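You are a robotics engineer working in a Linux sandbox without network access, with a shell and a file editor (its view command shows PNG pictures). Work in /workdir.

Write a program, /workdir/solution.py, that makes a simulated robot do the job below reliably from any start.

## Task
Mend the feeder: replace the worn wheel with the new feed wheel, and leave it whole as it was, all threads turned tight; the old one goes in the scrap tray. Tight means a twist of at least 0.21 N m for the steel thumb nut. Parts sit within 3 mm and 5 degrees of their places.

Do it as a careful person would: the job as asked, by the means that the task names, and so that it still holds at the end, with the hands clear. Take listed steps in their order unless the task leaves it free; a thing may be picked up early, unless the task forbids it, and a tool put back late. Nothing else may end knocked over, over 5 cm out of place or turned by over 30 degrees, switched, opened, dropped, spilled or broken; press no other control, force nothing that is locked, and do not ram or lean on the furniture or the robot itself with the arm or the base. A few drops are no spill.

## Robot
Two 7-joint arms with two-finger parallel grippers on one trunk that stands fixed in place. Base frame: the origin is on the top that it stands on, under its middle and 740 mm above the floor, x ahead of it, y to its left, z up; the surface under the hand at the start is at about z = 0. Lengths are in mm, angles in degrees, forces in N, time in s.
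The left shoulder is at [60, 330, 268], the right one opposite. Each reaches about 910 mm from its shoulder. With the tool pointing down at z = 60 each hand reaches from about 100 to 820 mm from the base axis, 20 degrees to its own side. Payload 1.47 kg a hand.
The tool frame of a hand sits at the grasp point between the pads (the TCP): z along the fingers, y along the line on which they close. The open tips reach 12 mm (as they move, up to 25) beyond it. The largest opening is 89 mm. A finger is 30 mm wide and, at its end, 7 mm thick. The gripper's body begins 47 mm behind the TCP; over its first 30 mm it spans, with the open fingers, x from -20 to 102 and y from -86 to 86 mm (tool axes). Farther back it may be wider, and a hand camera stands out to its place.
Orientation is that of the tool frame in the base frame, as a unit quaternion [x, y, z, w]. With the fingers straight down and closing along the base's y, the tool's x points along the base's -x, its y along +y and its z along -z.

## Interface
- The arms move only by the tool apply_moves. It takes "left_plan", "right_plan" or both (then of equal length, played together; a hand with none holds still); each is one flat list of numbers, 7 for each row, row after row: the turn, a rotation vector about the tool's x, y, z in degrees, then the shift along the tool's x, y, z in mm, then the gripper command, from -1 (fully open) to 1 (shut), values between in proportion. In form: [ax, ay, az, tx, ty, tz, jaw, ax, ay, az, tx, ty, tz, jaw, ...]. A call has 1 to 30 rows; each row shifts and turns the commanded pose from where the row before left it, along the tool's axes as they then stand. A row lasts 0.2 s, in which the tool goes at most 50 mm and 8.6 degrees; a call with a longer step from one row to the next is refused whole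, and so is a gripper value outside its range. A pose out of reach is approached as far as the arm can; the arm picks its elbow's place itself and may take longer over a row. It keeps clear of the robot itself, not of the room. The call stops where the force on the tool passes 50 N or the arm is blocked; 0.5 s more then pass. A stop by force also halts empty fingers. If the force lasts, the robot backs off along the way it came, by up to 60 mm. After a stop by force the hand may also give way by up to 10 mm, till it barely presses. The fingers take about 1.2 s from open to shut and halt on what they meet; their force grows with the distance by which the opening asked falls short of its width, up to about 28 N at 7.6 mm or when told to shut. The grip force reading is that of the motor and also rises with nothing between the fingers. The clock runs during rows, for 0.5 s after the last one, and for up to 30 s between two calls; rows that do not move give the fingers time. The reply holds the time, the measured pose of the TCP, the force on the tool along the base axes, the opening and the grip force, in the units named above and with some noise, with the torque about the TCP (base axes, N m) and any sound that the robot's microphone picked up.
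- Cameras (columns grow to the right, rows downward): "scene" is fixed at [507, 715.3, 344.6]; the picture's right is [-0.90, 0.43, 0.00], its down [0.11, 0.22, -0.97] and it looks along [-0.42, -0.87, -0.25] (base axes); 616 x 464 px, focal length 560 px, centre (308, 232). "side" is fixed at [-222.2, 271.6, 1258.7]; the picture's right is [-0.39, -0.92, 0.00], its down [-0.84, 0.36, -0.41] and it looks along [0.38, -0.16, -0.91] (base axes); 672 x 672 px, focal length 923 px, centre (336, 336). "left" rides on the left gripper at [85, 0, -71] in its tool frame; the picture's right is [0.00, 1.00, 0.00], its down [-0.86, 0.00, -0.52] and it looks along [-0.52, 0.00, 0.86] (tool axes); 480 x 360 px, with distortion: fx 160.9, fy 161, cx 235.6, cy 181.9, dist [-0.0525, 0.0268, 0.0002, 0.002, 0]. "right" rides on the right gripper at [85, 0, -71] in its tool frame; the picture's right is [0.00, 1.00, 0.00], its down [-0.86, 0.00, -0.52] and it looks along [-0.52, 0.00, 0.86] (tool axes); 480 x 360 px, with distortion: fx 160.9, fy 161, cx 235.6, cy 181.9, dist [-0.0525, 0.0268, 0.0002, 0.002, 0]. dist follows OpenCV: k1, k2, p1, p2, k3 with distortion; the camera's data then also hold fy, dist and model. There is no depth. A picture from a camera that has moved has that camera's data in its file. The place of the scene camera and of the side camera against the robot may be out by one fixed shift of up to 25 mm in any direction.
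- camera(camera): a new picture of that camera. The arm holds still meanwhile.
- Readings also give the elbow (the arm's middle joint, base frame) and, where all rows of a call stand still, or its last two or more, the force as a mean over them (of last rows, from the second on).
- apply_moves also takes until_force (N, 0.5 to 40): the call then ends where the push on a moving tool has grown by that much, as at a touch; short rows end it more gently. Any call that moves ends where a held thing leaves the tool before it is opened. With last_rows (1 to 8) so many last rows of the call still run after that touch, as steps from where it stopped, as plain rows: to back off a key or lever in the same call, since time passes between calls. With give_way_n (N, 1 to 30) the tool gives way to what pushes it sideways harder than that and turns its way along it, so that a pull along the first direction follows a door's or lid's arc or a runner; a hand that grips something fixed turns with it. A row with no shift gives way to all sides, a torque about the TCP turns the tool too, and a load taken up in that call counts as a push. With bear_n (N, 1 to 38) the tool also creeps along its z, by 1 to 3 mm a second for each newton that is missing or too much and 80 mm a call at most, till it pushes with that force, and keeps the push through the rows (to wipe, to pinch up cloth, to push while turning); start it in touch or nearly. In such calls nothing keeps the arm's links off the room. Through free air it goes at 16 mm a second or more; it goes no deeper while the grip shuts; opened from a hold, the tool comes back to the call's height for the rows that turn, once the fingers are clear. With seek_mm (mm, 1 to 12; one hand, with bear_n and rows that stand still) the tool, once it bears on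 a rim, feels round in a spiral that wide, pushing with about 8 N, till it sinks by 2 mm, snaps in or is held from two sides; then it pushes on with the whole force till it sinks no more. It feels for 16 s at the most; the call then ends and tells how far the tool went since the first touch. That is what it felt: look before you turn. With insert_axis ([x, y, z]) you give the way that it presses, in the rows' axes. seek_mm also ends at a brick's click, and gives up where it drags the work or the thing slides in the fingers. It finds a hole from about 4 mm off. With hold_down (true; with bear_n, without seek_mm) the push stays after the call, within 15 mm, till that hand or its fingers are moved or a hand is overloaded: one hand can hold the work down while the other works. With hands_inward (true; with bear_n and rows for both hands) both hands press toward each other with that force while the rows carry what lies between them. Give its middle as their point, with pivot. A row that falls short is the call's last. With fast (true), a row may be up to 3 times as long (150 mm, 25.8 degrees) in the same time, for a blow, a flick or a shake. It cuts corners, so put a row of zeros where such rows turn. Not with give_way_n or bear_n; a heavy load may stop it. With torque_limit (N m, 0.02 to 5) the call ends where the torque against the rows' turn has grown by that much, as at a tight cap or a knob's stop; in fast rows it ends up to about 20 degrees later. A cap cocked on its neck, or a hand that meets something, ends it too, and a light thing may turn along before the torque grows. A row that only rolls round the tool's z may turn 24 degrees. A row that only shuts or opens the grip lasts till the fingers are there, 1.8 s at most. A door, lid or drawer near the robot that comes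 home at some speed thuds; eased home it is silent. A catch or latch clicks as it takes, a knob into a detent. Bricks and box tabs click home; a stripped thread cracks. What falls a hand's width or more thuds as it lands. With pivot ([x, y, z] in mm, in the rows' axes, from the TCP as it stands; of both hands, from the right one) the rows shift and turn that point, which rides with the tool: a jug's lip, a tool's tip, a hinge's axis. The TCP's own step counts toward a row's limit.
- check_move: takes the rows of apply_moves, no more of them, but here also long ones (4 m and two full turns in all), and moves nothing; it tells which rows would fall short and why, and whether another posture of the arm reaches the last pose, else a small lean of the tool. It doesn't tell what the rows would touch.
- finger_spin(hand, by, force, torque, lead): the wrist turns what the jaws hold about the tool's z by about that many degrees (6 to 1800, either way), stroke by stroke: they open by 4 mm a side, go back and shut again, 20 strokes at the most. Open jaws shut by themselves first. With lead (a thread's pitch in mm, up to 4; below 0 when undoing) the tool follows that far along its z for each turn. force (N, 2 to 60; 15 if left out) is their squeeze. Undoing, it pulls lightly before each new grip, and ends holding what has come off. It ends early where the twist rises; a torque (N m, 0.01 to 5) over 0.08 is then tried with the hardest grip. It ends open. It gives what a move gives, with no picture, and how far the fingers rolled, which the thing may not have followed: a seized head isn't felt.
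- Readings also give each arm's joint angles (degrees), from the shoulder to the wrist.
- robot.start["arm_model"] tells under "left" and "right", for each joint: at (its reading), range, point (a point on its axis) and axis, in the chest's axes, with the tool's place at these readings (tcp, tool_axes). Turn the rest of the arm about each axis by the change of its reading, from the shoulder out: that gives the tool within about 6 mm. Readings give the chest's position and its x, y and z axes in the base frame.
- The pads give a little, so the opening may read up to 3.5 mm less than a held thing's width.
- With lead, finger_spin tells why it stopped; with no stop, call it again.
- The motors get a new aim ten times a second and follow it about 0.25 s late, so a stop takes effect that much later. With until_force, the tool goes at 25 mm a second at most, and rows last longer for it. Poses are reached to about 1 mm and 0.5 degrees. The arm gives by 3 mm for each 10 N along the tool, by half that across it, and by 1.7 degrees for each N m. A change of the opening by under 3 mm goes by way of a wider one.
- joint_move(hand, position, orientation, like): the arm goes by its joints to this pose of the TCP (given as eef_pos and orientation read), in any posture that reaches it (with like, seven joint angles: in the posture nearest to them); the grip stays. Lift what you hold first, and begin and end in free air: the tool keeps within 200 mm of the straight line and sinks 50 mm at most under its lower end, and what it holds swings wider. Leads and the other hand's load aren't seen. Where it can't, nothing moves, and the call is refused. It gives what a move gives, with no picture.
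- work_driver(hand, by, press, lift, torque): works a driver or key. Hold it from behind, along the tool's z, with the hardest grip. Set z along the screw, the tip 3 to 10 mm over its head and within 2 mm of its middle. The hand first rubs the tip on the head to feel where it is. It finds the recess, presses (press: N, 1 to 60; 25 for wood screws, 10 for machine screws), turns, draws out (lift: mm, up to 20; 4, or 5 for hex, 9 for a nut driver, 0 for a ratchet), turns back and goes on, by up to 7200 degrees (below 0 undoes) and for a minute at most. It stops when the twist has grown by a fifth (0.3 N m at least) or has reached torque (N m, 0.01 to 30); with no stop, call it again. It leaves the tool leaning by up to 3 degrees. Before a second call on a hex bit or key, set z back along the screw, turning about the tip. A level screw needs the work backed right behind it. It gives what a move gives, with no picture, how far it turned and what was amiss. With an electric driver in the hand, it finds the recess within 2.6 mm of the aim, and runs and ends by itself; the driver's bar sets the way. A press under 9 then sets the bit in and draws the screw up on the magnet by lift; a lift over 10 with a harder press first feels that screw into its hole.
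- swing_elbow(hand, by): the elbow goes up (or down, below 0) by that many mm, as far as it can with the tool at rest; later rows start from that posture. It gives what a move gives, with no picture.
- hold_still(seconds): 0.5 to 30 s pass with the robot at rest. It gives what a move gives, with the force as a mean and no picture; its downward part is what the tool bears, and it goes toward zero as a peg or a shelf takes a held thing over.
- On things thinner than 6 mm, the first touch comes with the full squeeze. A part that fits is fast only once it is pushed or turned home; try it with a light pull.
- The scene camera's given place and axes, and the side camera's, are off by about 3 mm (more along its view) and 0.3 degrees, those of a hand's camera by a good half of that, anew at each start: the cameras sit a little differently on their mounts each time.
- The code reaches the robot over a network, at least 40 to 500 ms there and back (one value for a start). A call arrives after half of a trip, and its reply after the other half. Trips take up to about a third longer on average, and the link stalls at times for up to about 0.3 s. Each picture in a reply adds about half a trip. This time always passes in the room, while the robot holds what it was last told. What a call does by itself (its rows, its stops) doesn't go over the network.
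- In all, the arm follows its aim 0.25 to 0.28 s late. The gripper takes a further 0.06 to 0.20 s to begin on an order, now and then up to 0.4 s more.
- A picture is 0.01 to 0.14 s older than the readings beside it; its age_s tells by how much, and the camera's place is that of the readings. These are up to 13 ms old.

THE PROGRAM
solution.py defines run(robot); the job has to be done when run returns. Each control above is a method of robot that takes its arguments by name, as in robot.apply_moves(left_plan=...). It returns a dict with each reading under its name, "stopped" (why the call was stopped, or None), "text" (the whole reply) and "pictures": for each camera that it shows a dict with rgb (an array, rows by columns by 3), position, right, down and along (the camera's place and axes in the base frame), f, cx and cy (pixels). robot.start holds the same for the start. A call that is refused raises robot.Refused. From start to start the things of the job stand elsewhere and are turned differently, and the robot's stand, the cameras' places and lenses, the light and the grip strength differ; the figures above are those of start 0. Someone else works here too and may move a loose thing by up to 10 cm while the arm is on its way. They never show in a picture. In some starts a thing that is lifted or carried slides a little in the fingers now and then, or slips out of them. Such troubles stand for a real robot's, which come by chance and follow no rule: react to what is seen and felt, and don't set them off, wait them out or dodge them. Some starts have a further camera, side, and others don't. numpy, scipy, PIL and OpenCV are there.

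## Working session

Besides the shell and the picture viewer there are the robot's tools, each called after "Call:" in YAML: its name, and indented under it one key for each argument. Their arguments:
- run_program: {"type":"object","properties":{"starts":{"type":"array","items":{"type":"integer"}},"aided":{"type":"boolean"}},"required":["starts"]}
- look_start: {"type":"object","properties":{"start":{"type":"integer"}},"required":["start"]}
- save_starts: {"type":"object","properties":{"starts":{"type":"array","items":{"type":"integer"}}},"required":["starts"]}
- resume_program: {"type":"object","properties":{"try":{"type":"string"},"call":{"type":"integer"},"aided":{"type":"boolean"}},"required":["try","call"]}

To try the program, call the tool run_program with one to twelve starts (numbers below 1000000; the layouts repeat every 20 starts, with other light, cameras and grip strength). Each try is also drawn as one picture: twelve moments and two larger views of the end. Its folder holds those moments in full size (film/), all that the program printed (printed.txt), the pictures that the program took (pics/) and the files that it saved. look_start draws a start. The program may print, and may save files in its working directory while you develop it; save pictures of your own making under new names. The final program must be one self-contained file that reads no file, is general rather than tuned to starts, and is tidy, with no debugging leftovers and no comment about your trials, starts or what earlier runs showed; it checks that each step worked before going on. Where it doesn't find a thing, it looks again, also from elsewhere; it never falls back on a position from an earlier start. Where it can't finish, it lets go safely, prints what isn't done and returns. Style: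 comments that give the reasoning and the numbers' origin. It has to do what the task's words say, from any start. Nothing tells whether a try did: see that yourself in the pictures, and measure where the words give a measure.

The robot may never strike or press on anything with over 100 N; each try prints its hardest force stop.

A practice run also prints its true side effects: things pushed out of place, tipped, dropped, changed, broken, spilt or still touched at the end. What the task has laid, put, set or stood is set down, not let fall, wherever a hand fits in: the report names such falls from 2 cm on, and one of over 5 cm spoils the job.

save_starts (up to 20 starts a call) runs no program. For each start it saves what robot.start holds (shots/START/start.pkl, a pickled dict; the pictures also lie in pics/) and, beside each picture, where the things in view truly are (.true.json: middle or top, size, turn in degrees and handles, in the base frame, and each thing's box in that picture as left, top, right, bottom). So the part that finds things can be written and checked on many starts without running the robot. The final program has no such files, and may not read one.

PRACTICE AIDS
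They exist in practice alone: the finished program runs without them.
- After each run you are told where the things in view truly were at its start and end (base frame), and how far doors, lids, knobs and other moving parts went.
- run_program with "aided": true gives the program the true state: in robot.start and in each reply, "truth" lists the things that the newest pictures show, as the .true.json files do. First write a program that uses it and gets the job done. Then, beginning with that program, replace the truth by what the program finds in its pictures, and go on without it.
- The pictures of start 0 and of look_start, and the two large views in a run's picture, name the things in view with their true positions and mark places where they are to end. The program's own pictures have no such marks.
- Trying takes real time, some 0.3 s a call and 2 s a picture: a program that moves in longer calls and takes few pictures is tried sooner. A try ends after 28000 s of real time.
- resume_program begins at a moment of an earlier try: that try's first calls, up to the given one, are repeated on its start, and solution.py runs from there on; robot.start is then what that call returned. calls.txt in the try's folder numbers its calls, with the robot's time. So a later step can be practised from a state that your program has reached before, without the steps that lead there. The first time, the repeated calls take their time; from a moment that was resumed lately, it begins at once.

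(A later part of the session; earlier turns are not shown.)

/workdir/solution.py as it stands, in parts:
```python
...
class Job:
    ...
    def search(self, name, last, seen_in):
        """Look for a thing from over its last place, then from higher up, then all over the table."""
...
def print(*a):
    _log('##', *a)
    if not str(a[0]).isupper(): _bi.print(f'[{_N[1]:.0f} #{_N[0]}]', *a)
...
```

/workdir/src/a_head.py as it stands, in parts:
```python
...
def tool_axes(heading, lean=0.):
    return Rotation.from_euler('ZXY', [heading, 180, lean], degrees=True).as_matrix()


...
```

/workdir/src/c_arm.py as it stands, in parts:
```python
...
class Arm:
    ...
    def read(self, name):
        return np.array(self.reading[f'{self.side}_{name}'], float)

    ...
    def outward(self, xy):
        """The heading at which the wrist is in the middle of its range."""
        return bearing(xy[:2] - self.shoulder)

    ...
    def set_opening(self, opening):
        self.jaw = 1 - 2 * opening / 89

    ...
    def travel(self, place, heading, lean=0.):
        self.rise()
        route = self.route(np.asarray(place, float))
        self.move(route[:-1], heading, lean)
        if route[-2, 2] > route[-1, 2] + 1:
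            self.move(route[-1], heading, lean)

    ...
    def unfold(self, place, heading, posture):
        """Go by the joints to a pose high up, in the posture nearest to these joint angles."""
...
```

View /workdir/v/a.png

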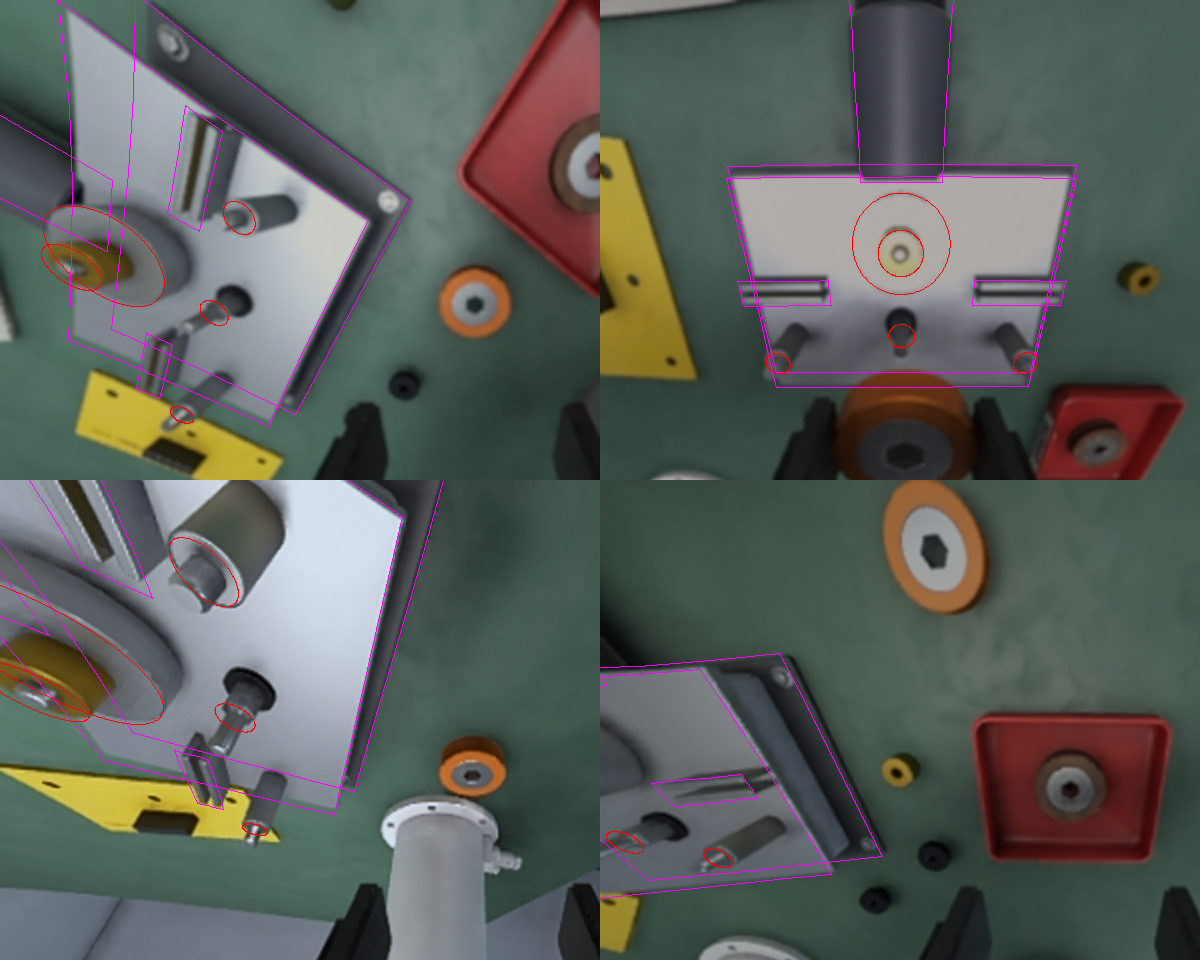

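```bash
cd /workdir; cat > e13.py <<'EOF'

def run(robot):
    import re
    np.set_printoptions(precision=0, suppress=True, linewidth=250)
    L, R = Arm(robot, 'left'), Arm(robot, 'right')
    R.unfold((350, -480, 350), -70, (60, -63, -45, 120, -42, 108, 89))
    L.unfold((290, 100, 350), 0, (45, -30, 0, 130, 0, 80, 45))
    L.set_opening(38)
    s = np.array([112., 202]); o = L.outward(s)
    def test(tag):
        out = []
        for tw in (120, 105, 90, 60, 0, -60, -90, -105, -120):
            rows = L.rows(np.array([[*s, 170.]]), o + tw, 0, 60., 20.)
            rows.append([0, 0, 0, 0, 0, 58, L.jaw])
            r = robot.check_move(left_plan=[float(v) for row in rows for v in row])['text']
            m = re.search(r'short by ([\d.]+)', r)
            out.append('ok' if 'fall short' not in r else ('B' if f'(row {len(rows)}:' in r else 'T') + m.group(1))
        print(tag, L.read('joint angles'), L.read('elbow'), *out)
    L.travel([*s, 170], o); test('direct')
    for via in ((233, -65), (250, 450), (180, -230), (400, 100)):
        L.travel([*via, 60 if via[1] != 100 else 330], L.outward(np.array(via))); L.travel([*s, 170], o + 120); test(via)
    L.travel([*s, 170], o)
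    for by in (-20, -20, 60, 20):
        L.reading = robot.swing_elbow(hand='left', by=by); test(by)
    for j1 in (40, 55, 68, 80, 95):
        try:
            L.reading = robot.joint_move(hand='left', position=[*s, 200], like=[j1, -50, (68 - j1) * 1.3, 155, 0, 70, 0], orientation=Rotation.from_matrix(tool_axes(o)).as_quat().tolist())
            test(j1)
        except Exception as e: print(j1, e)
EOF
cat src/a_head.py src/c_arm.py e13.py > solution.py
```

```text
(no output)
```

Call:
run_program:
  starts: [43]
  aided: true

```text
start 43: the program ran to its end; ended at 120 s after 160 calls; force stops 0; side effects: none; picture: runs/019_start43/film.png
truly, at the start (base frame, mm): feeder cover middle [143.0, 130.0, 98.0], turned -90.0 degrees; feed wheel middle [136.0, -68.0, 9.0], turned 161.0 degrees; pinch roller middle [173.0, 130.0, 57.0], turned -90.0 degrees; steel thumb nut middle [112.0, 202.0, 97.0], turned -90.0 degrees; steel thumb nut middle [112.0, 58.0, 97.0], turned -90.0 degrees; scrap tray top [178.0, -239.0, 4.0], turned -87.0 degrees; leaflet middle [432.0, 118.0, 133.0], turned -95.0 degrees; scrap tray middle [178.0, -239.0, 14.0], turned -87.0 degrees
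truly, at the end (base frame, mm): feeder cover middle [143.0, 130.0, 98.0], turned -90.0 degrees; feed wheel middle [136.0, -68.0, 9.0], turned 161.0 degrees; pinch roller middle [173.0, 130.0, 57.0], turned -90.0 degrees; steel thumb nut middle [112.0, 202.0, 97.0], turned -90.0 degrees; steel thumb nut middle [112.0, 58.0, 97.0], turned -90.0 degrees; scrap tray top [178.0, -239.0, 4.0], turned -87.0 degrees; leaflet middle [432.0, 118.0, 133.0], turned -95.0 degrees
direct [ 68. -83.   0. 176.   0.  88.   0.] [-48. 594. 357.] ok ok ok ok ok ok ok ok ok
(233, -65) [ 51. -84.  13. 175.  14.  89. 104.] [-128.  546.  348.] ok ok ok ok ok ok ok ok ok
(250, 450) [ 50. -84.  14. 175.  14.  89. 103.] [-136.  539.  350.] ok ok ok ok ok ok ok ok ok
(180, -230) [ 50. -85.  14. 176.  14.  89. 104.] [-137.  544.  343.] ok ok ok ok ok ok ok ok ok
(400, 100) [ 57. -83.   9. 175.   9.  88. 110.] [-100.  564.  358.] ok ok ok ok ok ok ok ok ok
-20 [101. -89. -25. 174. -25.  95.  30.] [139. 612. 317.] ok ok B28.0 ok ok ok ok ok ok
-20 [107. -92. -29. 173. -29.  98.  36.] [168. 608. 305.] ok ok B28.0 ok ok ok ok ok ok
60 [ 69. -82.  -1. 176.  -1.  87.   1.] [-38. 595. 361.] ok ok B37.0 ok ok ok ok ok ok
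20 [ 70. -82.  -1. 176.  -1.  87.   2.] [-38. 595. 361.] ok ok B38.0 ok ok ok ok ok ok
40 [ 54. -81.  10. 170.   9.  91. -12.] [-110.  556.  363.] ok ok ok ok ok ok ok ok ok
55 [ 61. -81.   5. 170.   5.  90.  -6.] [-80. 571. 368.] ok ok ok ok ok ok ok ok ok
68 [ 66. -80.   1. 170.   1.  90.  -1.] [-54. 584. 370.] ok ok ok ok ok ok ok ok ok
80 [ 65. -80.   2. 170.   2.  90.  -2.] [-59. 584. 371.] ok ok ok ok ok ok ok ok ok
95 [ 78. -81.  -7. 170.  -7.  91.  10.] [ 10. 606. 362.] ok ok ok ok ok ok ok ok ok
```

```bash
cd /workdir; cat mk.sh; cat src/a_head.py; cat src/b_see.py
```

```text
#!/bin/bash
cd /workdir
cat src/a_head.py src/b_see.py src/c_arm.py src/d_job.py > clean.py
if [ "$1" = clean ]; then cp clean.py solution.py; else cat clean.py src/z_dbg.py > solution.py; fi
python3 -m py_compile solution.py && python3 -m pyflakes clean.py 2>/dev/null; wc -l solution.py
"""Mend the wire feeder: swap the worn wheel for the new feed wheel.

The order is the leaflet's, first backward and then forward: thumb nuts, cover and collar come
off and are parked on the table, the worn wheel goes into the scrap tray, then the new wheel,
the collar, the cover and the nuts go on. The left hand does all of it and sees with its own
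camera; the right arm waits at the side.

Lengths are in mm, angles in degrees, forces in N, twists in N m, all in the base frame unless
said otherwise. The hand's attitude is given by its heading (where its camera side points, seen
from above) and its lean (about the line on which the fingers close; 0 is straight down).
"""
from dataclasses import dataclass

import cv2
import numpy as np
from scipy.ndimage import distance_transform_edt, gaussian_filter1d, map_coordinates
from scipy.optimize import least_squares
from scipy.spatial.transform import Rotation

# The feeder, as measured with the hand camera and by touch. Its own frame has the origin under
# the middle of the cover and x toward the motor.
COVER_SIZE = (98., 180.)
TAB = (3.5, 0.)                      # the cover's handle, a black bar along y
SHAFT = (-23., 0.)                   # the feed wheel's shaft; the corners of its hex point along x
STUDS = ((-31., -72.), (-31., 72.))
FEEDER_BLOCKS = ((-85, 70, 111, 8),  # from x, to x, half width, top: foot plate,
                 (-74, 63, 95, 48),  # deck,
                 (60, 138, 26, 55),  # motor,
                 (-49, 49, 90, 111))  # and all that stands on the deck
HUB_RADIUS = 16.3                    # the wheels' steel hub
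BORE_RADIUS = 7.0                    # halfway between the flats and the corners of their hex bore
TRAY_SIZE = (110., 130.)
TRAY_RIM, TRAY_FLOOR = 28., 4.

TRAVEL_Z = 170.      # a carried part then passes over the cover's handle by 25 mm
OVERVIEW_Z = 320.    # the fingers then pass over the leaflet, which is 265 mm high
WRIST_SWING = 120.   # the wrist's free roll either way from "camera away from the shoulder"

TIGHT = 0.21         # what the task asks of a thumb nut
THREAD_PITCH = 1.    # M6
THREAD_TURNS = 6.5   # from the stud's tip to the cover

# Lowest and highest hue (degrees), saturation and value, once the picture is balanced so that the
# green mat has its usual colour MAT.
MAT = (80., 108., 96.)
COLOURS = {'mat': ((115, .14, .12), (190, 1, 9)),
           'yellow': ((40, .3, .3), (72, 1, 9)),
           'brass': ((32, .3, .1), (66, 1, 9)),
           'orange': ((14, .4, .42), (39, 1, 9)),
           'brown': ((5, .2, .1), (42, 1, .55)),
           'red': ((-20, .35, .15), (12, 1, 9))}


class Mishap(Exception):
    """A step did not work out; it may be tried again."""


@dataclass(eq=False)
class Part:
    name: str
    colour: str
    radius: float        # of the circle round it
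    height: float
    width: tuple         # least and most that the gripper reads with it between the pads
    opening: float       # to which the fingers open round it
    grip_z: float        # the TCP over its underside; the fingertips then stay 2 to 4 mm higher
    seat: tuple          # its place in the feeder's frame: x, y and the height of its underside
    state: str = 'seated'    # or 'loose', 'held', 'scrapped'
    xy: np.ndarray = None    # where it was last seen or left
    yaw: float = 0.
    floor: float = 0.        # the height of its underside there
    turns: float = 0.        # of a nut on its stud: how far it is from the cover


def wrap(angle, period=360.):
    return (angle + period / 2) % period - period / 2


def turned(xy, angle):
    """Points in the plane, turned about the origin."""
    c, s = np.cos(np.radians(angle)), np.sin(np.radians(angle))
    return np.asarray(xy, float) @ np.array([[c, s], [-s, c]])


def bearing(vector):
    return np.degrees(np.arctan2(vector[1], vector[0]))


def tool_axes(heading, lean=0.):
    return Rotation.from_euler('ZXY', [heading, 180, lean], degrees=True).as_matrix()


def grid(xs, ys):
    return np.stack(np.meshgrid(xs, ys, indexing='ij'), -1)


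def at_height(xy, z):
    xy = np.asarray(xy, float)
    return np.concatenate([xy, np.broadcast_to(z, xy.shape[:-1])[..., None]], -1)


# ---------------------------------------------------------------------------------------- seeing

class View:
    """A picture of the hand camera, with the means to project points into it."""

    def __init__(self, picture, mount):
        rgb = picture['rgb'].astype(np.float32)
        rgb[280:] = 0   # the gripper's own body, which mirrors the mat
        # The mat fills much of every picture, so it serves as the grey card.
        hue, saturation, _ = cv2.split(cv2.cvtColor(rgb / 255, cv2.COLOR_RGB2HSV))
        mat = (hue > 100) & (hue < 190) & (saturation > .18)
        if mat.mean() > .03:
            rgb *= np.float32(MAT) / np.median(rgb[mat], axis=0)
        self.rgb = rgb / 255
        u, _, vt = np.linalg.svd(np.array([picture[k] for k in ('right', 'down', 'along')], float))
        self.given_axes, self.given_place = u @ vt, np.array(picture['position'], float)
        self.focal = np.array([picture['f'], picture.get('fy', picture['f'])])
        self.centre = np.array([picture['cx'], picture['cy']])
        self.distortion = picture.get('dist', np.zeros(5))
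        self.set_mount(mount)

    def set_mount(self, mount):
        """mount: how the camera truly sits against its given pose; a shift and a turn, in its axes."""
        self.place = self.given_place + mount[:3] @ self.given_axes
        self.axes = Rotation.from_rotvec(mount[3:], degrees=True).as_matrix() @ self.given_axes

    def project(self, points):
        q = (points - self.place) @ self.axes.T
        depth = np.maximum(q[..., 2], 1.)
        x, y = q[..., 0] / depth, q[..., 1] / depth
        r2 = x * x + y * y
        k1, k2, p1, p2, k3 = self.distortion
        gain = 1 + r2 * (k1 + r2 * (k2 + r2 * k3))
        pixels = np.stack([x * gain + 2 * p1 * x * y + p2 * (r2 + 2 * x * x),
                           y * gain + 2 * p2 * x * y + p1 * (r2 + 2 * y * y)], -1)
        pixels = pixels * self.focal + self.centre
        pixels[r2 > 5] = -1000   # beyond the picture's corners the lens model means nothing
        return pixels

    def colours(self, xy, z):
        """The colours seen at a 2-D array of points on the level z; black outside the picture."""
        pixels = self.project(at_height(xy, z)).astype(np.float32)
        return cv2.remap(self.rgb, pixels[..., 0], pixels[..., 1], cv2.INTER_LINEAR)

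    def contrast(self, colour):
        """A grey picture in which things of this colour stand out from the mat and from steel."""
        if colour == 'brass':
            # Its top is often far brighter than its side, so brightness is divided out.
            return (self.rgb[..., 0] - self.rgb[..., 2]) / (self.rgb.sum(-1) + .1)
        weights = {'yellow': (.5, .5, -1), 'orange': (1, -.5, -.5), 'brown': (1, -.5, -.5),
                   'black': (0, -1, 0)}[colour]
        # The lens blurs light, not grey levels; with this power an edge stays where it is.
        return self.rgb ** 1.4 @ np.float32(weights)


def coloured(rgb, colour):
    hsv = cv2.cvtColor(rgb, cv2.COLOR_RGB2HSV)
    if colour == 'black':
        # Black steel may shine grey, but it is never as green or as bright as the mat.
        value = hsv[..., 2]
        return (value > .005) & (value < .42) & (rgb[..., 1] - rgb[..., 0] < .02 + .08 * value) \
            & (rgb[..., 0] - rgb[..., 2] < .04)
    hsv[..., 0] = (hsv[..., 0] + 60) % 360 - 60
    low, high = COLOURS[colour]
    return np.all((hsv >= low) & (hsv <= high), -1)


def patches(view, colour, z, near, reach, step):
    """The box round each patch of a colour, taken to lie at z: middle, short and long side, the
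    short side's bearing, and how much of the box the patch's hull fills."""
    k = np.arange(-reach, reach, step)
    points = grid(near[0] + k, near[1] + k)
    mask = coloured(view.colours(points, z), colour).astype(np.uint8)
    mask = cv2.morphologyEx(mask, cv2.MORPH_OPEN, np.ones((3, 3), np.uint8))
    for contour in cv2.findContours(mask, cv2.RETR_EXTERNAL, cv2.CHAIN_APPROX_SIMPLE)[0]:
        hull = cv2.convexHull(points[contour[:, 0, 1], contour[:, 0, 0]].astype(np.float32))
        middle, (a, b), angle = cv2.minAreaRect(hull)
        if min(a, b) > 8:
            yield (np.array(middle), min(a, b) + step, max(a, b) + step,
                   angle if a < b else angle + 90, cv2.contourArea(hull) / (a * b))


def ring(radius, count=48):
    angles = np.linspace(0, 2 * np.pi, count, endpoint=False)
    return radius * np.stack([np.cos(angles), np.sin(angles)], -1)


def share(view, colour, middle, radii, z):
    """How much of some circles round a point has this colour."""
    return coloured(view.colours(np.array([middle + ring(r) for r in radii]), z), colour).mean()


# An outline is an array with a row for each of its points: x, y, the outward normal's x and y,
# the thickness of the slab below it, and 1 or -1 as the part's colour lies inside or outside.

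def round_outline(radius, thickness, sense=1):
    normals = ring(1.)
    return np.c_[radius * normals, normals, np.tile([thickness, sense], (len(normals), 1))]


def cover_outline():
    a, b = COVER_SIZE[0] / 2, COVER_SIZE[1] / 2
    rows = [(s * a, t, s, 0, 4, 1) for s in (1, -1) for t in np.arange(4 - b, b - 3, 3)]
    return np.array(rows + [(t, s * b, 0, s, 4, 1) for s in (1, -1) for t in np.arange(4 - a, a - 3, 3)])


def outline_of(part):
    if part.colour == 'yellow':
        return cover_outline()
    if part.colour in ('orange', 'brown'):
        return np.r_[round_outline(part.radius - .5, part.height), round_outline(HUB_RADIUS, 0, -1)]
    # A nut's head stands on a narrower neck, which is hidden from above.
    return round_outline(part.radius - .4, 10 if part.colour == 'black' else part.height)


def pose_axes(pose):
    """A part's pose is the middle of its top face, its yaw, and its tilts about the base's x and y."""
    return (Rotation.from_rotvec([pose[4], pose[5], 0], degrees=True)
            * Rotation.from_euler('z', pose[3], degrees=True)).as_matrix()


def silhouette(view, outline, pose):
    """Where an outline lies in a picture, and the direction there in which the part's colour ends."""
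    axes = pose_axes(pose)
    points = pose[:3] + outline[:, :2] @ axes[:, :2].T
    normals = outline[:, 2:4] @ axes[:, :2].T
    # Where the camera sees a side face, the silhouette is that face's lower edge.
    facing = np.sum((view.place - points) * normals, 1) > 0
    points -= (facing * outline[:, 4])[:, None] * axes[:, 2]
    pixels = view.project(points)
    along = view.project(points + .05 * np.cross(axes[:, 2], normals)) - pixels
    along /= np.maximum(np.linalg.norm(along, axis=1, keepdims=True), 1e-9)
    return pixels, along[:, ::-1] * (-1, 1) * outline[:, 5:6]


def edges_near(contrast, pixels, directions, reach):
    """The steepest fall of a contrast picture within reach (px) of each point, and which are real."""
    offsets = np.arange(-reach - 2, reach + 2.1, .25)
    line = pixels[:, None] + offsets[:, None] * directions[:, None]
    profile = map_coordinates(contrast, [line[..., 1], line[..., 0]], order=1, cval=np.nan)
    fall = -4 * gaussian_filter1d(profile, 3, axis=1, order=1, mode='nearest')
    in_picture = np.isfinite(fall).all(1)
    fall = np.nan_to_num(fall)
    peak = 8 + np.argmax(fall[:, 8:-8], 1)
    a, b, c = (fall[np.arange(len(fall)), peak + i] for i in (-1, 0, 1))
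    # A hidden stretch of the outline shows only noise, far weaker than the stretches in view.
    real = in_picture & (b >= np.maximum(a, c)) & (b > max(.008, .2 * np.percentile(b, 80)))
    offset = offsets[peak] + .125 * (a - c) / np.minimum(a - 2 * b + c, -1e-9)
    return pixels + offset[:, None] * directions, real


def fit_part(views, part, pose, doubt, calibrate=False):
    """Fit a part's outline to its edges in one or more pictures.

    doubt: how far each of the pose's six figures may be off. Returns the pose, the share of the
    outline that was found within half a pixel, and (with calibrate) the camera's mount.
    """
    outline = outline_of(part)
    contrasts = [view.contrast(part.colour) for view in views]
    # Unknown are the pose, how far blur moves all edges outward (px), and perhaps the mount, which
    # the robot's description puts within about 2 mm and 0.2 degrees.
    first = np.r_[pose, np.zeros(7 if calibrate else 1)]
    doubt = np.r_[np.maximum(doubt, 1e-3), .3, [2, 2, 2, .25, .25, .25] * calibrate]

    def predict(x):
        for view in views:
            if calibrate:
                view.set_mount(x[7:])
            yield silhouette(view, outline, x[:6])

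    def misses(x):
        return np.concatenate([(np.sum((edge - pixels) * directions, 1) - x[6])[real]
                               for (edge, real), (pixels, directions) in zip(found, predict(x))])

    def cost(x):
        # Edges are good to a quarter pixel; the logarithm keeps false ones from pulling.
        miss = misses(x) / .25
        return np.r_[.5 * np.sign(miss) * np.sqrt(np.log1p(miss ** 2)), (x - first) / doubt]

    x = first
    for reach in (7, 4, 2, 2) if part.colour == 'yellow' else (4, 3, 2):
        found = [edges_near(c, *where, reach) for c, where in zip(contrasts, predict(x))]
        # A rough start has many points far from their edges, so first let all of them pull.
        if reach > 2:
            x = least_squares(lambda v: np.r_[misses(v), (v - first) / doubt], x, loss='soft_l1',
                              x_scale=doubt).x
        x = least_squares(cost, x, x_scale=doubt).x
    return x[:6], np.sum(np.abs(misses(x)) < .5) / (len(outline) * len(views)), x[7:]


def bore_yaw(view, pose):
    """The bearing of a corner of a wheel's hex bore: on a circle between flats and corners the
    bore shows six times, so the phase of the sixth harmonic gives it."""
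    points = np.array([ring(r, 72) for r in (BORE_RADIUS - .4, BORE_RADIUS, BORE_RADIUS + .4)])
    axes = pose_axes(np.r_[pose[:3], 0, pose[4:]])
    points = pose[:3] + points @ axes[:, :2].T
    grey = view.colours(points[..., :2], points[..., 2]).mean((0, 2))
    darkness = -np.minimum(grey, np.percentile(grey, 70))   # without the glints on the bore's edge
    return -np.degrees(np.angle(np.fft.rfft(darkness)[6])) / 6


def spot_cover(view, cover, floor, near):
    """The cover's pose in a picture that shows all of it, or None."""
    top = floor + cover.height
    for middle, short, long, yaw, fill in patches(view, 'yellow', top, near, 450, 2.):
        # The steel deck mirrors the cover and may add to the patch.
        if -16 < short - COVER_SIZE[0] < 36 and -16 < long - COVER_SIZE[1] < 36 and fill > .8:
            pose, found, _ = fit_part([view], cover, np.r_[middle, top, yaw, 0, 0], (5, 5, 0, 3, 0, 0))
            # The stud holes, or the nuts over them, tell its one long side from the other.
            plain = [sum(share(view, 'yellow', pose[:2] + turned(stud, pose[3] + flip), (1, 2, 3), top)
                         for stud in STUDS) for flip in (0, 180)]
            if found > .3 and abs(plain[0] - plain[1]) > .4:
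                pose[3] = wrap(pose[3] + 180 * np.argmin(plain))
                return pose
    return None


def spot_round(view, part, floor, near, reach):
    """The poses of all round parts of this kind that stand on this level, nearest first."""
    poses = []
    top, size = floor + part.height, 2 * part.radius
    for middle, short, long, _, _ in patches(view, part.colour, top - part.height / 2, near, reach, 1.):
        # Seen aslant, a part looks longer by its height times the slant.
        slant = np.linalg.norm(middle - view.place[:2]) / (view.place[2] - top)
        if not (.7 * size < short < 1.25 * size and long < 1.25 * size + slant * part.height):
            continue
        pose, found, _ = fit_part([view], part, np.r_[middle, top, 0, 0, 0], (5, 5, 0, 0, 0, 0))
        # The leaflet shows all these parts too, but on white paper.
        clear = part.radius + slant * part.height
        if found > .3 and (floor > 0 or share(view, 'mat', pose[:2], (clear + 6, clear + 12), 0) > .25):
            if part.colour in ('orange', 'brown'):
                pose[3] = bore_yaw(view, pose)
            poses.append(pose)
    return sorted(poses, key=lambda p: np.linalg.norm(p[:2] - near))


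def spot_tray(view, near):
    """The tray's middle and the bearing of its short side, and whether all of it is in view."""
    best = None
    for middle, short, long, yaw, _ in patches(view, 'red', TRAY_RIM, near, 500, 2.):
        # The near walls add some 5 mm to the rim's size.
        error = abs(short - 5 - TRAY_SIZE[0]) + abs(long - 5 - TRAY_SIZE[1])
        if short > 60 and error < 80 and (best is None or error < best[0]):
            best = error, middle, yaw
    return best and (best[1], best[2], best[0] < 18)
```

```bash
cd /workdir; cat src/c_arm.py; cat src/z_dbg.py
```

```text
# ---------------------------------------------------------------------------------------- moving

def fingertip(opening):
    """How far the tips reach beyond the TCP; the fingers swing on links, so it varies."""
    return np.interp(opening, (0, 22, 40, 52, 60, 70, 89), (24.3, 25.4, 24.3, 22.7, 21.2, 18.8, 12.4))


def hand_points(opening):
    """Points on the skin of the hand, in the tool's frame: fingers, links, camera and wrist."""
    tip = fingertip(opening)
    finger = ((0, tip), (8, tip), (12, 0), (22, -22), (42, -47), (42, -77))
    points = [(x, side * (opening / 2 + out), z) for side in (-1, 1) for x in (-15, 0, 15) for out, z in finger]
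    points += [(x, y, -47) for x in (40, 60, 80, 102) for y in (-22, 0, 22)]
    return np.r_[points, at_height(ring(50, 12), -77), at_height(ring(55, 12), -160)]


class Arm:
    def __init__(self, robot, side):
        self.robot, self.side = robot, side
        self.sign = 1 if side == 'left' else -1
        self.shoulder = np.array([60., 330. * self.sign])
        self.reading = robot.start
        self.jaw = -1.
        self.load = None   # the part that is being carried

    def read(self, name):
        return np.array(self.reading[f'{self.side}_{name}'], float)

    @property
    def place(self):
        return self.read('eef_pos')

    @property
    def axes(self):
        return Rotation.from_quat(self.read('orientation')).as_matrix()

    @property
    def heading(self):
        return bearing(self.axes[:2, 1]) + 90

    @property
    def lean(self):
        fingers = self.axes[:, 2]
        return np.degrees(np.arctan2(turned(fingers[:2], -self.heading)[0], -fingers[2]))

    def outward(self, xy):
        """The heading at which the wrist is in the middle of its range."""
        return bearing(xy[:2] - self.shoulder)

    def twist(self, xy, heading):
        return wrap(heading - self.outward(xy))

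    def holds(self, part):
        return part.width[0] <= self.read('gripper_width') <= part.width[1]

    def rows(self, places, heading, lean, step, turn=8.):
        """Rows along a chain of places from the measured pose, ending in this attitude. The wrist's
        twist changes evenly on the way, so it never passes the end of its range."""
        chain = np.vstack([self.place, places])
        run = np.r_[0, np.cumsum(np.linalg.norm(np.diff(chain, axis=0), axis=1) + 1e-6)]
        twists = self.twist(chain[0], self.heading), self.twist(chain[-1], heading)
        count = max(1, int(np.ceil(run[-1] / step)))
        while True:
            rows, place, axes = [], self.place, self.axes
            for t in np.arange(1, count + 1) / count:
                to = np.array([np.interp(t * run[-1], run, chain[:, i]) for i in range(3)])
                to_axes = tool_axes(self.outward(to) + np.interp(t, (0, 1), twists),
                                    np.interp(t, (0, 1), (self.lean, lean)))
                rows.append([*Rotation.from_matrix(axes.T @ to_axes).as_rotvec(degrees=True),
                             *(axes.T @ (to - place)), self.jaw])
                place, axes = to, to_axes
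            if np.linalg.norm(np.array(rows)[:, :3], axis=1).max() <= turn:
                return rows
            count += 1

    def straight(self, place, step):
        """Rows that shift the tool to a place without turning it."""
        way = place - self.place
        count = max(1, int(np.ceil(np.linalg.norm(way) / step)))
        return [[0, 0, 0, *(self.axes.T @ way / count), self.jaw]] * count

    def play(self, rows, **guard):
        """Run rows; returns why they were stopped, or None."""
        for first in range(0, len(rows), 30):
            plan = [float(v) for row in rows[first:first + 30] for v in row]
            self.reading = self.robot.apply_moves(**{f'{self.side}_plan': plan}, **guard)
            if self.load and not self.holds(self.load):
                raise Mishap(f'the {self.load.name} slipped out of the fingers')
            if self.reading['stopped']:
                break
        return self.reading['stopped']

    def move(self, places, heading=None, lean=None):
        """Go through free air along a chain of places."""
        places = np.reshape(places, (-1, 3))
        heading = self.heading if heading is None else heading
        lean = self.lean if lean is None else lean
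        stopped = self.play(self.rows(places, heading, lean, 25. if self.load else 40.))
        # A move that falls short is not reported as stopped, so the place is checked too.
        if stopped or np.linalg.norm(self.place - places[-1]) > 10:
            raise Mishap(f'the arm did not get to {np.round(places[-1])}: {stopped or "it fell short"}')

    def settle(self, place, heading, lean=0.):
        """Go to a pose, and work off what friction in the joints leaves beyond their 0.7 mm of play."""
        for _ in range(4):
            error = place - self.place
            if np.linalg.norm(error[:2]) < .7 and abs(error[2]) < 1 and abs(wrap(heading - self.heading)) < 1:
                break
            self.move(place, heading, lean)

    def feel(self, z, force, step=2.):
        """Go straight up or down to z, or till the hand meets something; returns whether it did.

        The arm stops a quarter second late, which at 10 mm/s adds some 8 N. Friction in the joints
        may feel like a touch, so a touch counts only when a second try gets no farther.
        """
        for _ in range(8):
            before = self.place[2]
            if not self.play(self.straight([*self.place[:2], z], step), until_force=force):
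                return False
            if abs(self.place[2] - before) < 1.:
                break
            step = 1.
        return True

    def seek(self, width):
        """Let the arm feel round in a spiral till the held part sinks onto its pin."""
        self.play([[0] * 6 + [self.jaw]] * 3, bear_n=6, seek_mm=width)

    def set_opening(self, opening):
        self.jaw = 1 - 2 * opening / 89

    def jaws(self, opening):
        """Move the fingers alone, and wait for them; 0 is the hardest grip."""
        self.load = None
        self.set_opening(opening)
        self.play([[0] * 6 + [self.jaw]])

    def roll(self, angle, step=24., sink=0.):
        """Rows that turn the tool about its own axis, clockwise from above, and sink as they go."""
        count = max(1, int(np.ceil(abs(angle) / step)))
        return [[0, 0, angle / count, 0, 0, sink / count, self.jaw]] * count

    def clear_of_robot(self, xy, at_most=np.inf):
        """The nearest place at which hand and load stay clear of the arm's column and of the mast."""
        for post in (self.shoulder, np.zeros(2)):
            away = xy - post
            xy = post + away * max(1., min(185., at_most) / np.linalg.norm(away))
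        return xy

    def route(self, place):
        """Up to the travelling height, across, and down to a place."""
        start = self.place
        z = max(TRAVEL_Z, start[2], place[2])
        line = np.linspace(start[:2], place[:2], 9)
        return np.r_[at_height([start[:2], *map(self.clear_of_robot, line[1:-1]), place[:2]], z), [place]] \
            if np.linalg.norm(line[-1] - line[0]) > 90 else np.array([[*start[:2], z], [*place[:2], z], place])

    def rise(self):
        """Draw the hand back along its fingers to the travelling height."""
        fingers, missing = self.axes[:, 2], TRAVEL_Z - self.place[2]
        if missing > 5:
            self.move(self.place + fingers * missing / fingers[2])

    def travel(self, place, heading, lean=0.):
        self.rise()
        route = self.route(np.asarray(place, float))
        self.move(route[:-1], heading, lean)
        if route[-2, 2] > route[-1, 2] + 1:
            self.move(route[-1], heading, lean)

    def reaches(self, places, heading, lean):
        """Whether the arm can travel to the first of these places and go on along the others."""
        route = np.r_[self.route(places[0]), places[1:]]
        rows = self.rows(route[:-len(places)], heading, lean, 60., 20.)
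        # The rows of the last stretch begin where the first stretch ends.
        axes, place = tool_axes(heading, lean), route[-len(places) - 1]
        for to in places:
            rows.append([0, 0, 0, *(axes.T @ (to - place)), self.jaw])
            place = to
        if len(rows) > 30:
            return False
        reply = self.robot.check_move(**{f'{self.side}_plan': [float(v) for row in rows for v in row]})
        return 'fall short' not in reply['text']

    def unfold(self, place, heading, posture):
        """Go by the joints to a pose high up, in the posture nearest to these joint angles."""
        # A joint move swings the camera round by 130 mm and may sink by 50. The wall behind the
        # table may be as near as x = 580, so the hand is first drawn in and up.
        away = self.place[:2] - self.shoulder
        self.play(self.straight([*(self.shoulder + away * min(1, 320 / np.linalg.norm(away))), place[2]], 40))
        self.reading = self.robot.joint_move(
            hand=self.side, position=list(place), like=list(posture),
            orientation=Rotation.from_matrix(tool_axes(heading)).as_quat().tolist())
        if np.linalg.norm(self.place - place) > 10:
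            raise Mishap(f'the {self.side} arm did not get to {place}')




# ---- development wrapper
import pickle as _pk, sys as _sys, builtins as _bi, traceback as _tb
_LOG = open('log.txt', 'w')
_N = [0, 0., 0]
def _log(*a): _LOG.write(' '.join(map(str, a)) + '\n'); _LOG.flush()
def print(*a):
    _log('##', *a)
    if not str(a[0]).isupper(): _bi.print(f'[{_N[1]:.0f} #{_N[0]}]', *a)
def _where():
    f = _sys._getframe(2); n = []
    while f:
        if f.f_code.co_name not in ('play', '<lambda>', 'attempt', 'run', '_run', '<module>', '<genexpr>', 'call') and f.f_globals is globals(): n.append(f.f_code.co_name)
        f = f.f_back
    return '>'.join(n[::-1])
class _Spy:
    def __init__(s, r): s.r = r; s.start = r.start; s.Refused = r.Refused; s.last = r.start
    def __getattr__(s, name):
        def call(**kw):
            _N[0] += 1
            try: r = getattr(s.r, name)(**kw)
            except s.r.Refused as e:
                _log(_N[0], _where(), name, 'REFUSED', e); raise
            if name == 'camera':
                _N[2] += 1
                r2 = dict(r); l = s.last
                r2['pose'] = (np.array(l['left_eef_pos']), Rotation.from_quat(l['left_orientation']).as_matrix(), l['left_gripper_width']); r2['mount'] = _JOB[0].mount; r2['where'] = _where()
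                r2['feeder'] = (_JOB[0].feeder, _JOB[0].feeder_yaw)
                _pk.dump(r2, open('p%03d.pkl' % _N[2], 'wb'))
                _log(_N[0], _where(), 'PIC', _N[2], [(t['name'][-6:], *map(int, t['centre']), int(t['yaw']), t['tilt']) for t in r.get('truth', []) if 'centre' in t and t['name'] not in ('leaflet', 'pinch roller')])
            elif name == 'check_move':
                if 'fall short' in r['text']: _log(_N[0], _where(), 'CHK', r['text'][26:110].replace('\n', ' '))
            else:
                s.last = r; _N[1] = r['time_s']; h = 'right' if 'right_plan' in kw or kw.get('hand') == 'right' else 'left'
                R = Rotation.from_quat(r[h + '_orientation']).as_matrix()
                extra = {k: r[k] for k in r if not k.startswith(('left_', 'right_', 'chest', 'left j', 'right j')) and k not in ('stopped', 'text', 'time_s', 'pictures', 'truth', 'arm_model')}
                _log(_N[0], f"[{r['time_s']:.1f}]", _where(), r[h + '_eef_pos'], 'h%.1f' % (bearing(R[:2, 1]) + 90), 'tl', (R[:2, 2] * 57.3).round(1), 'F', r[h + '_wrist_force'], 'Tz', r[h + '_wrist_torque'][2], 'w', r[h + '_gripper_width'], 'g', r[h + '_grasp_force'], ('STOP ' + r['stopped'][11:130]) if r['stopped'] else '', extra or '')
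            return r
        return call
_JOB = []
_init = Job.__init__
def _init2(self, robot): _init(self, robot); _JOB.append(self)
Job.__init__ = _init2
_run = run
def run(robot):
    np.set_printoptions(precision=2, suppress=True, linewidth=250)
    try: _run(_Spy(robot))
    except Exception:
        _log(_tb.format_exc()); raise
    finally:
        j = _JOB[0]; _pk.dump(dict(bare=j.bare, feeder=j.feeder, yaw=j.feeder_yaw, mount=j.mount, tray=j.tray), open('end.pkl', 'wb'))
```

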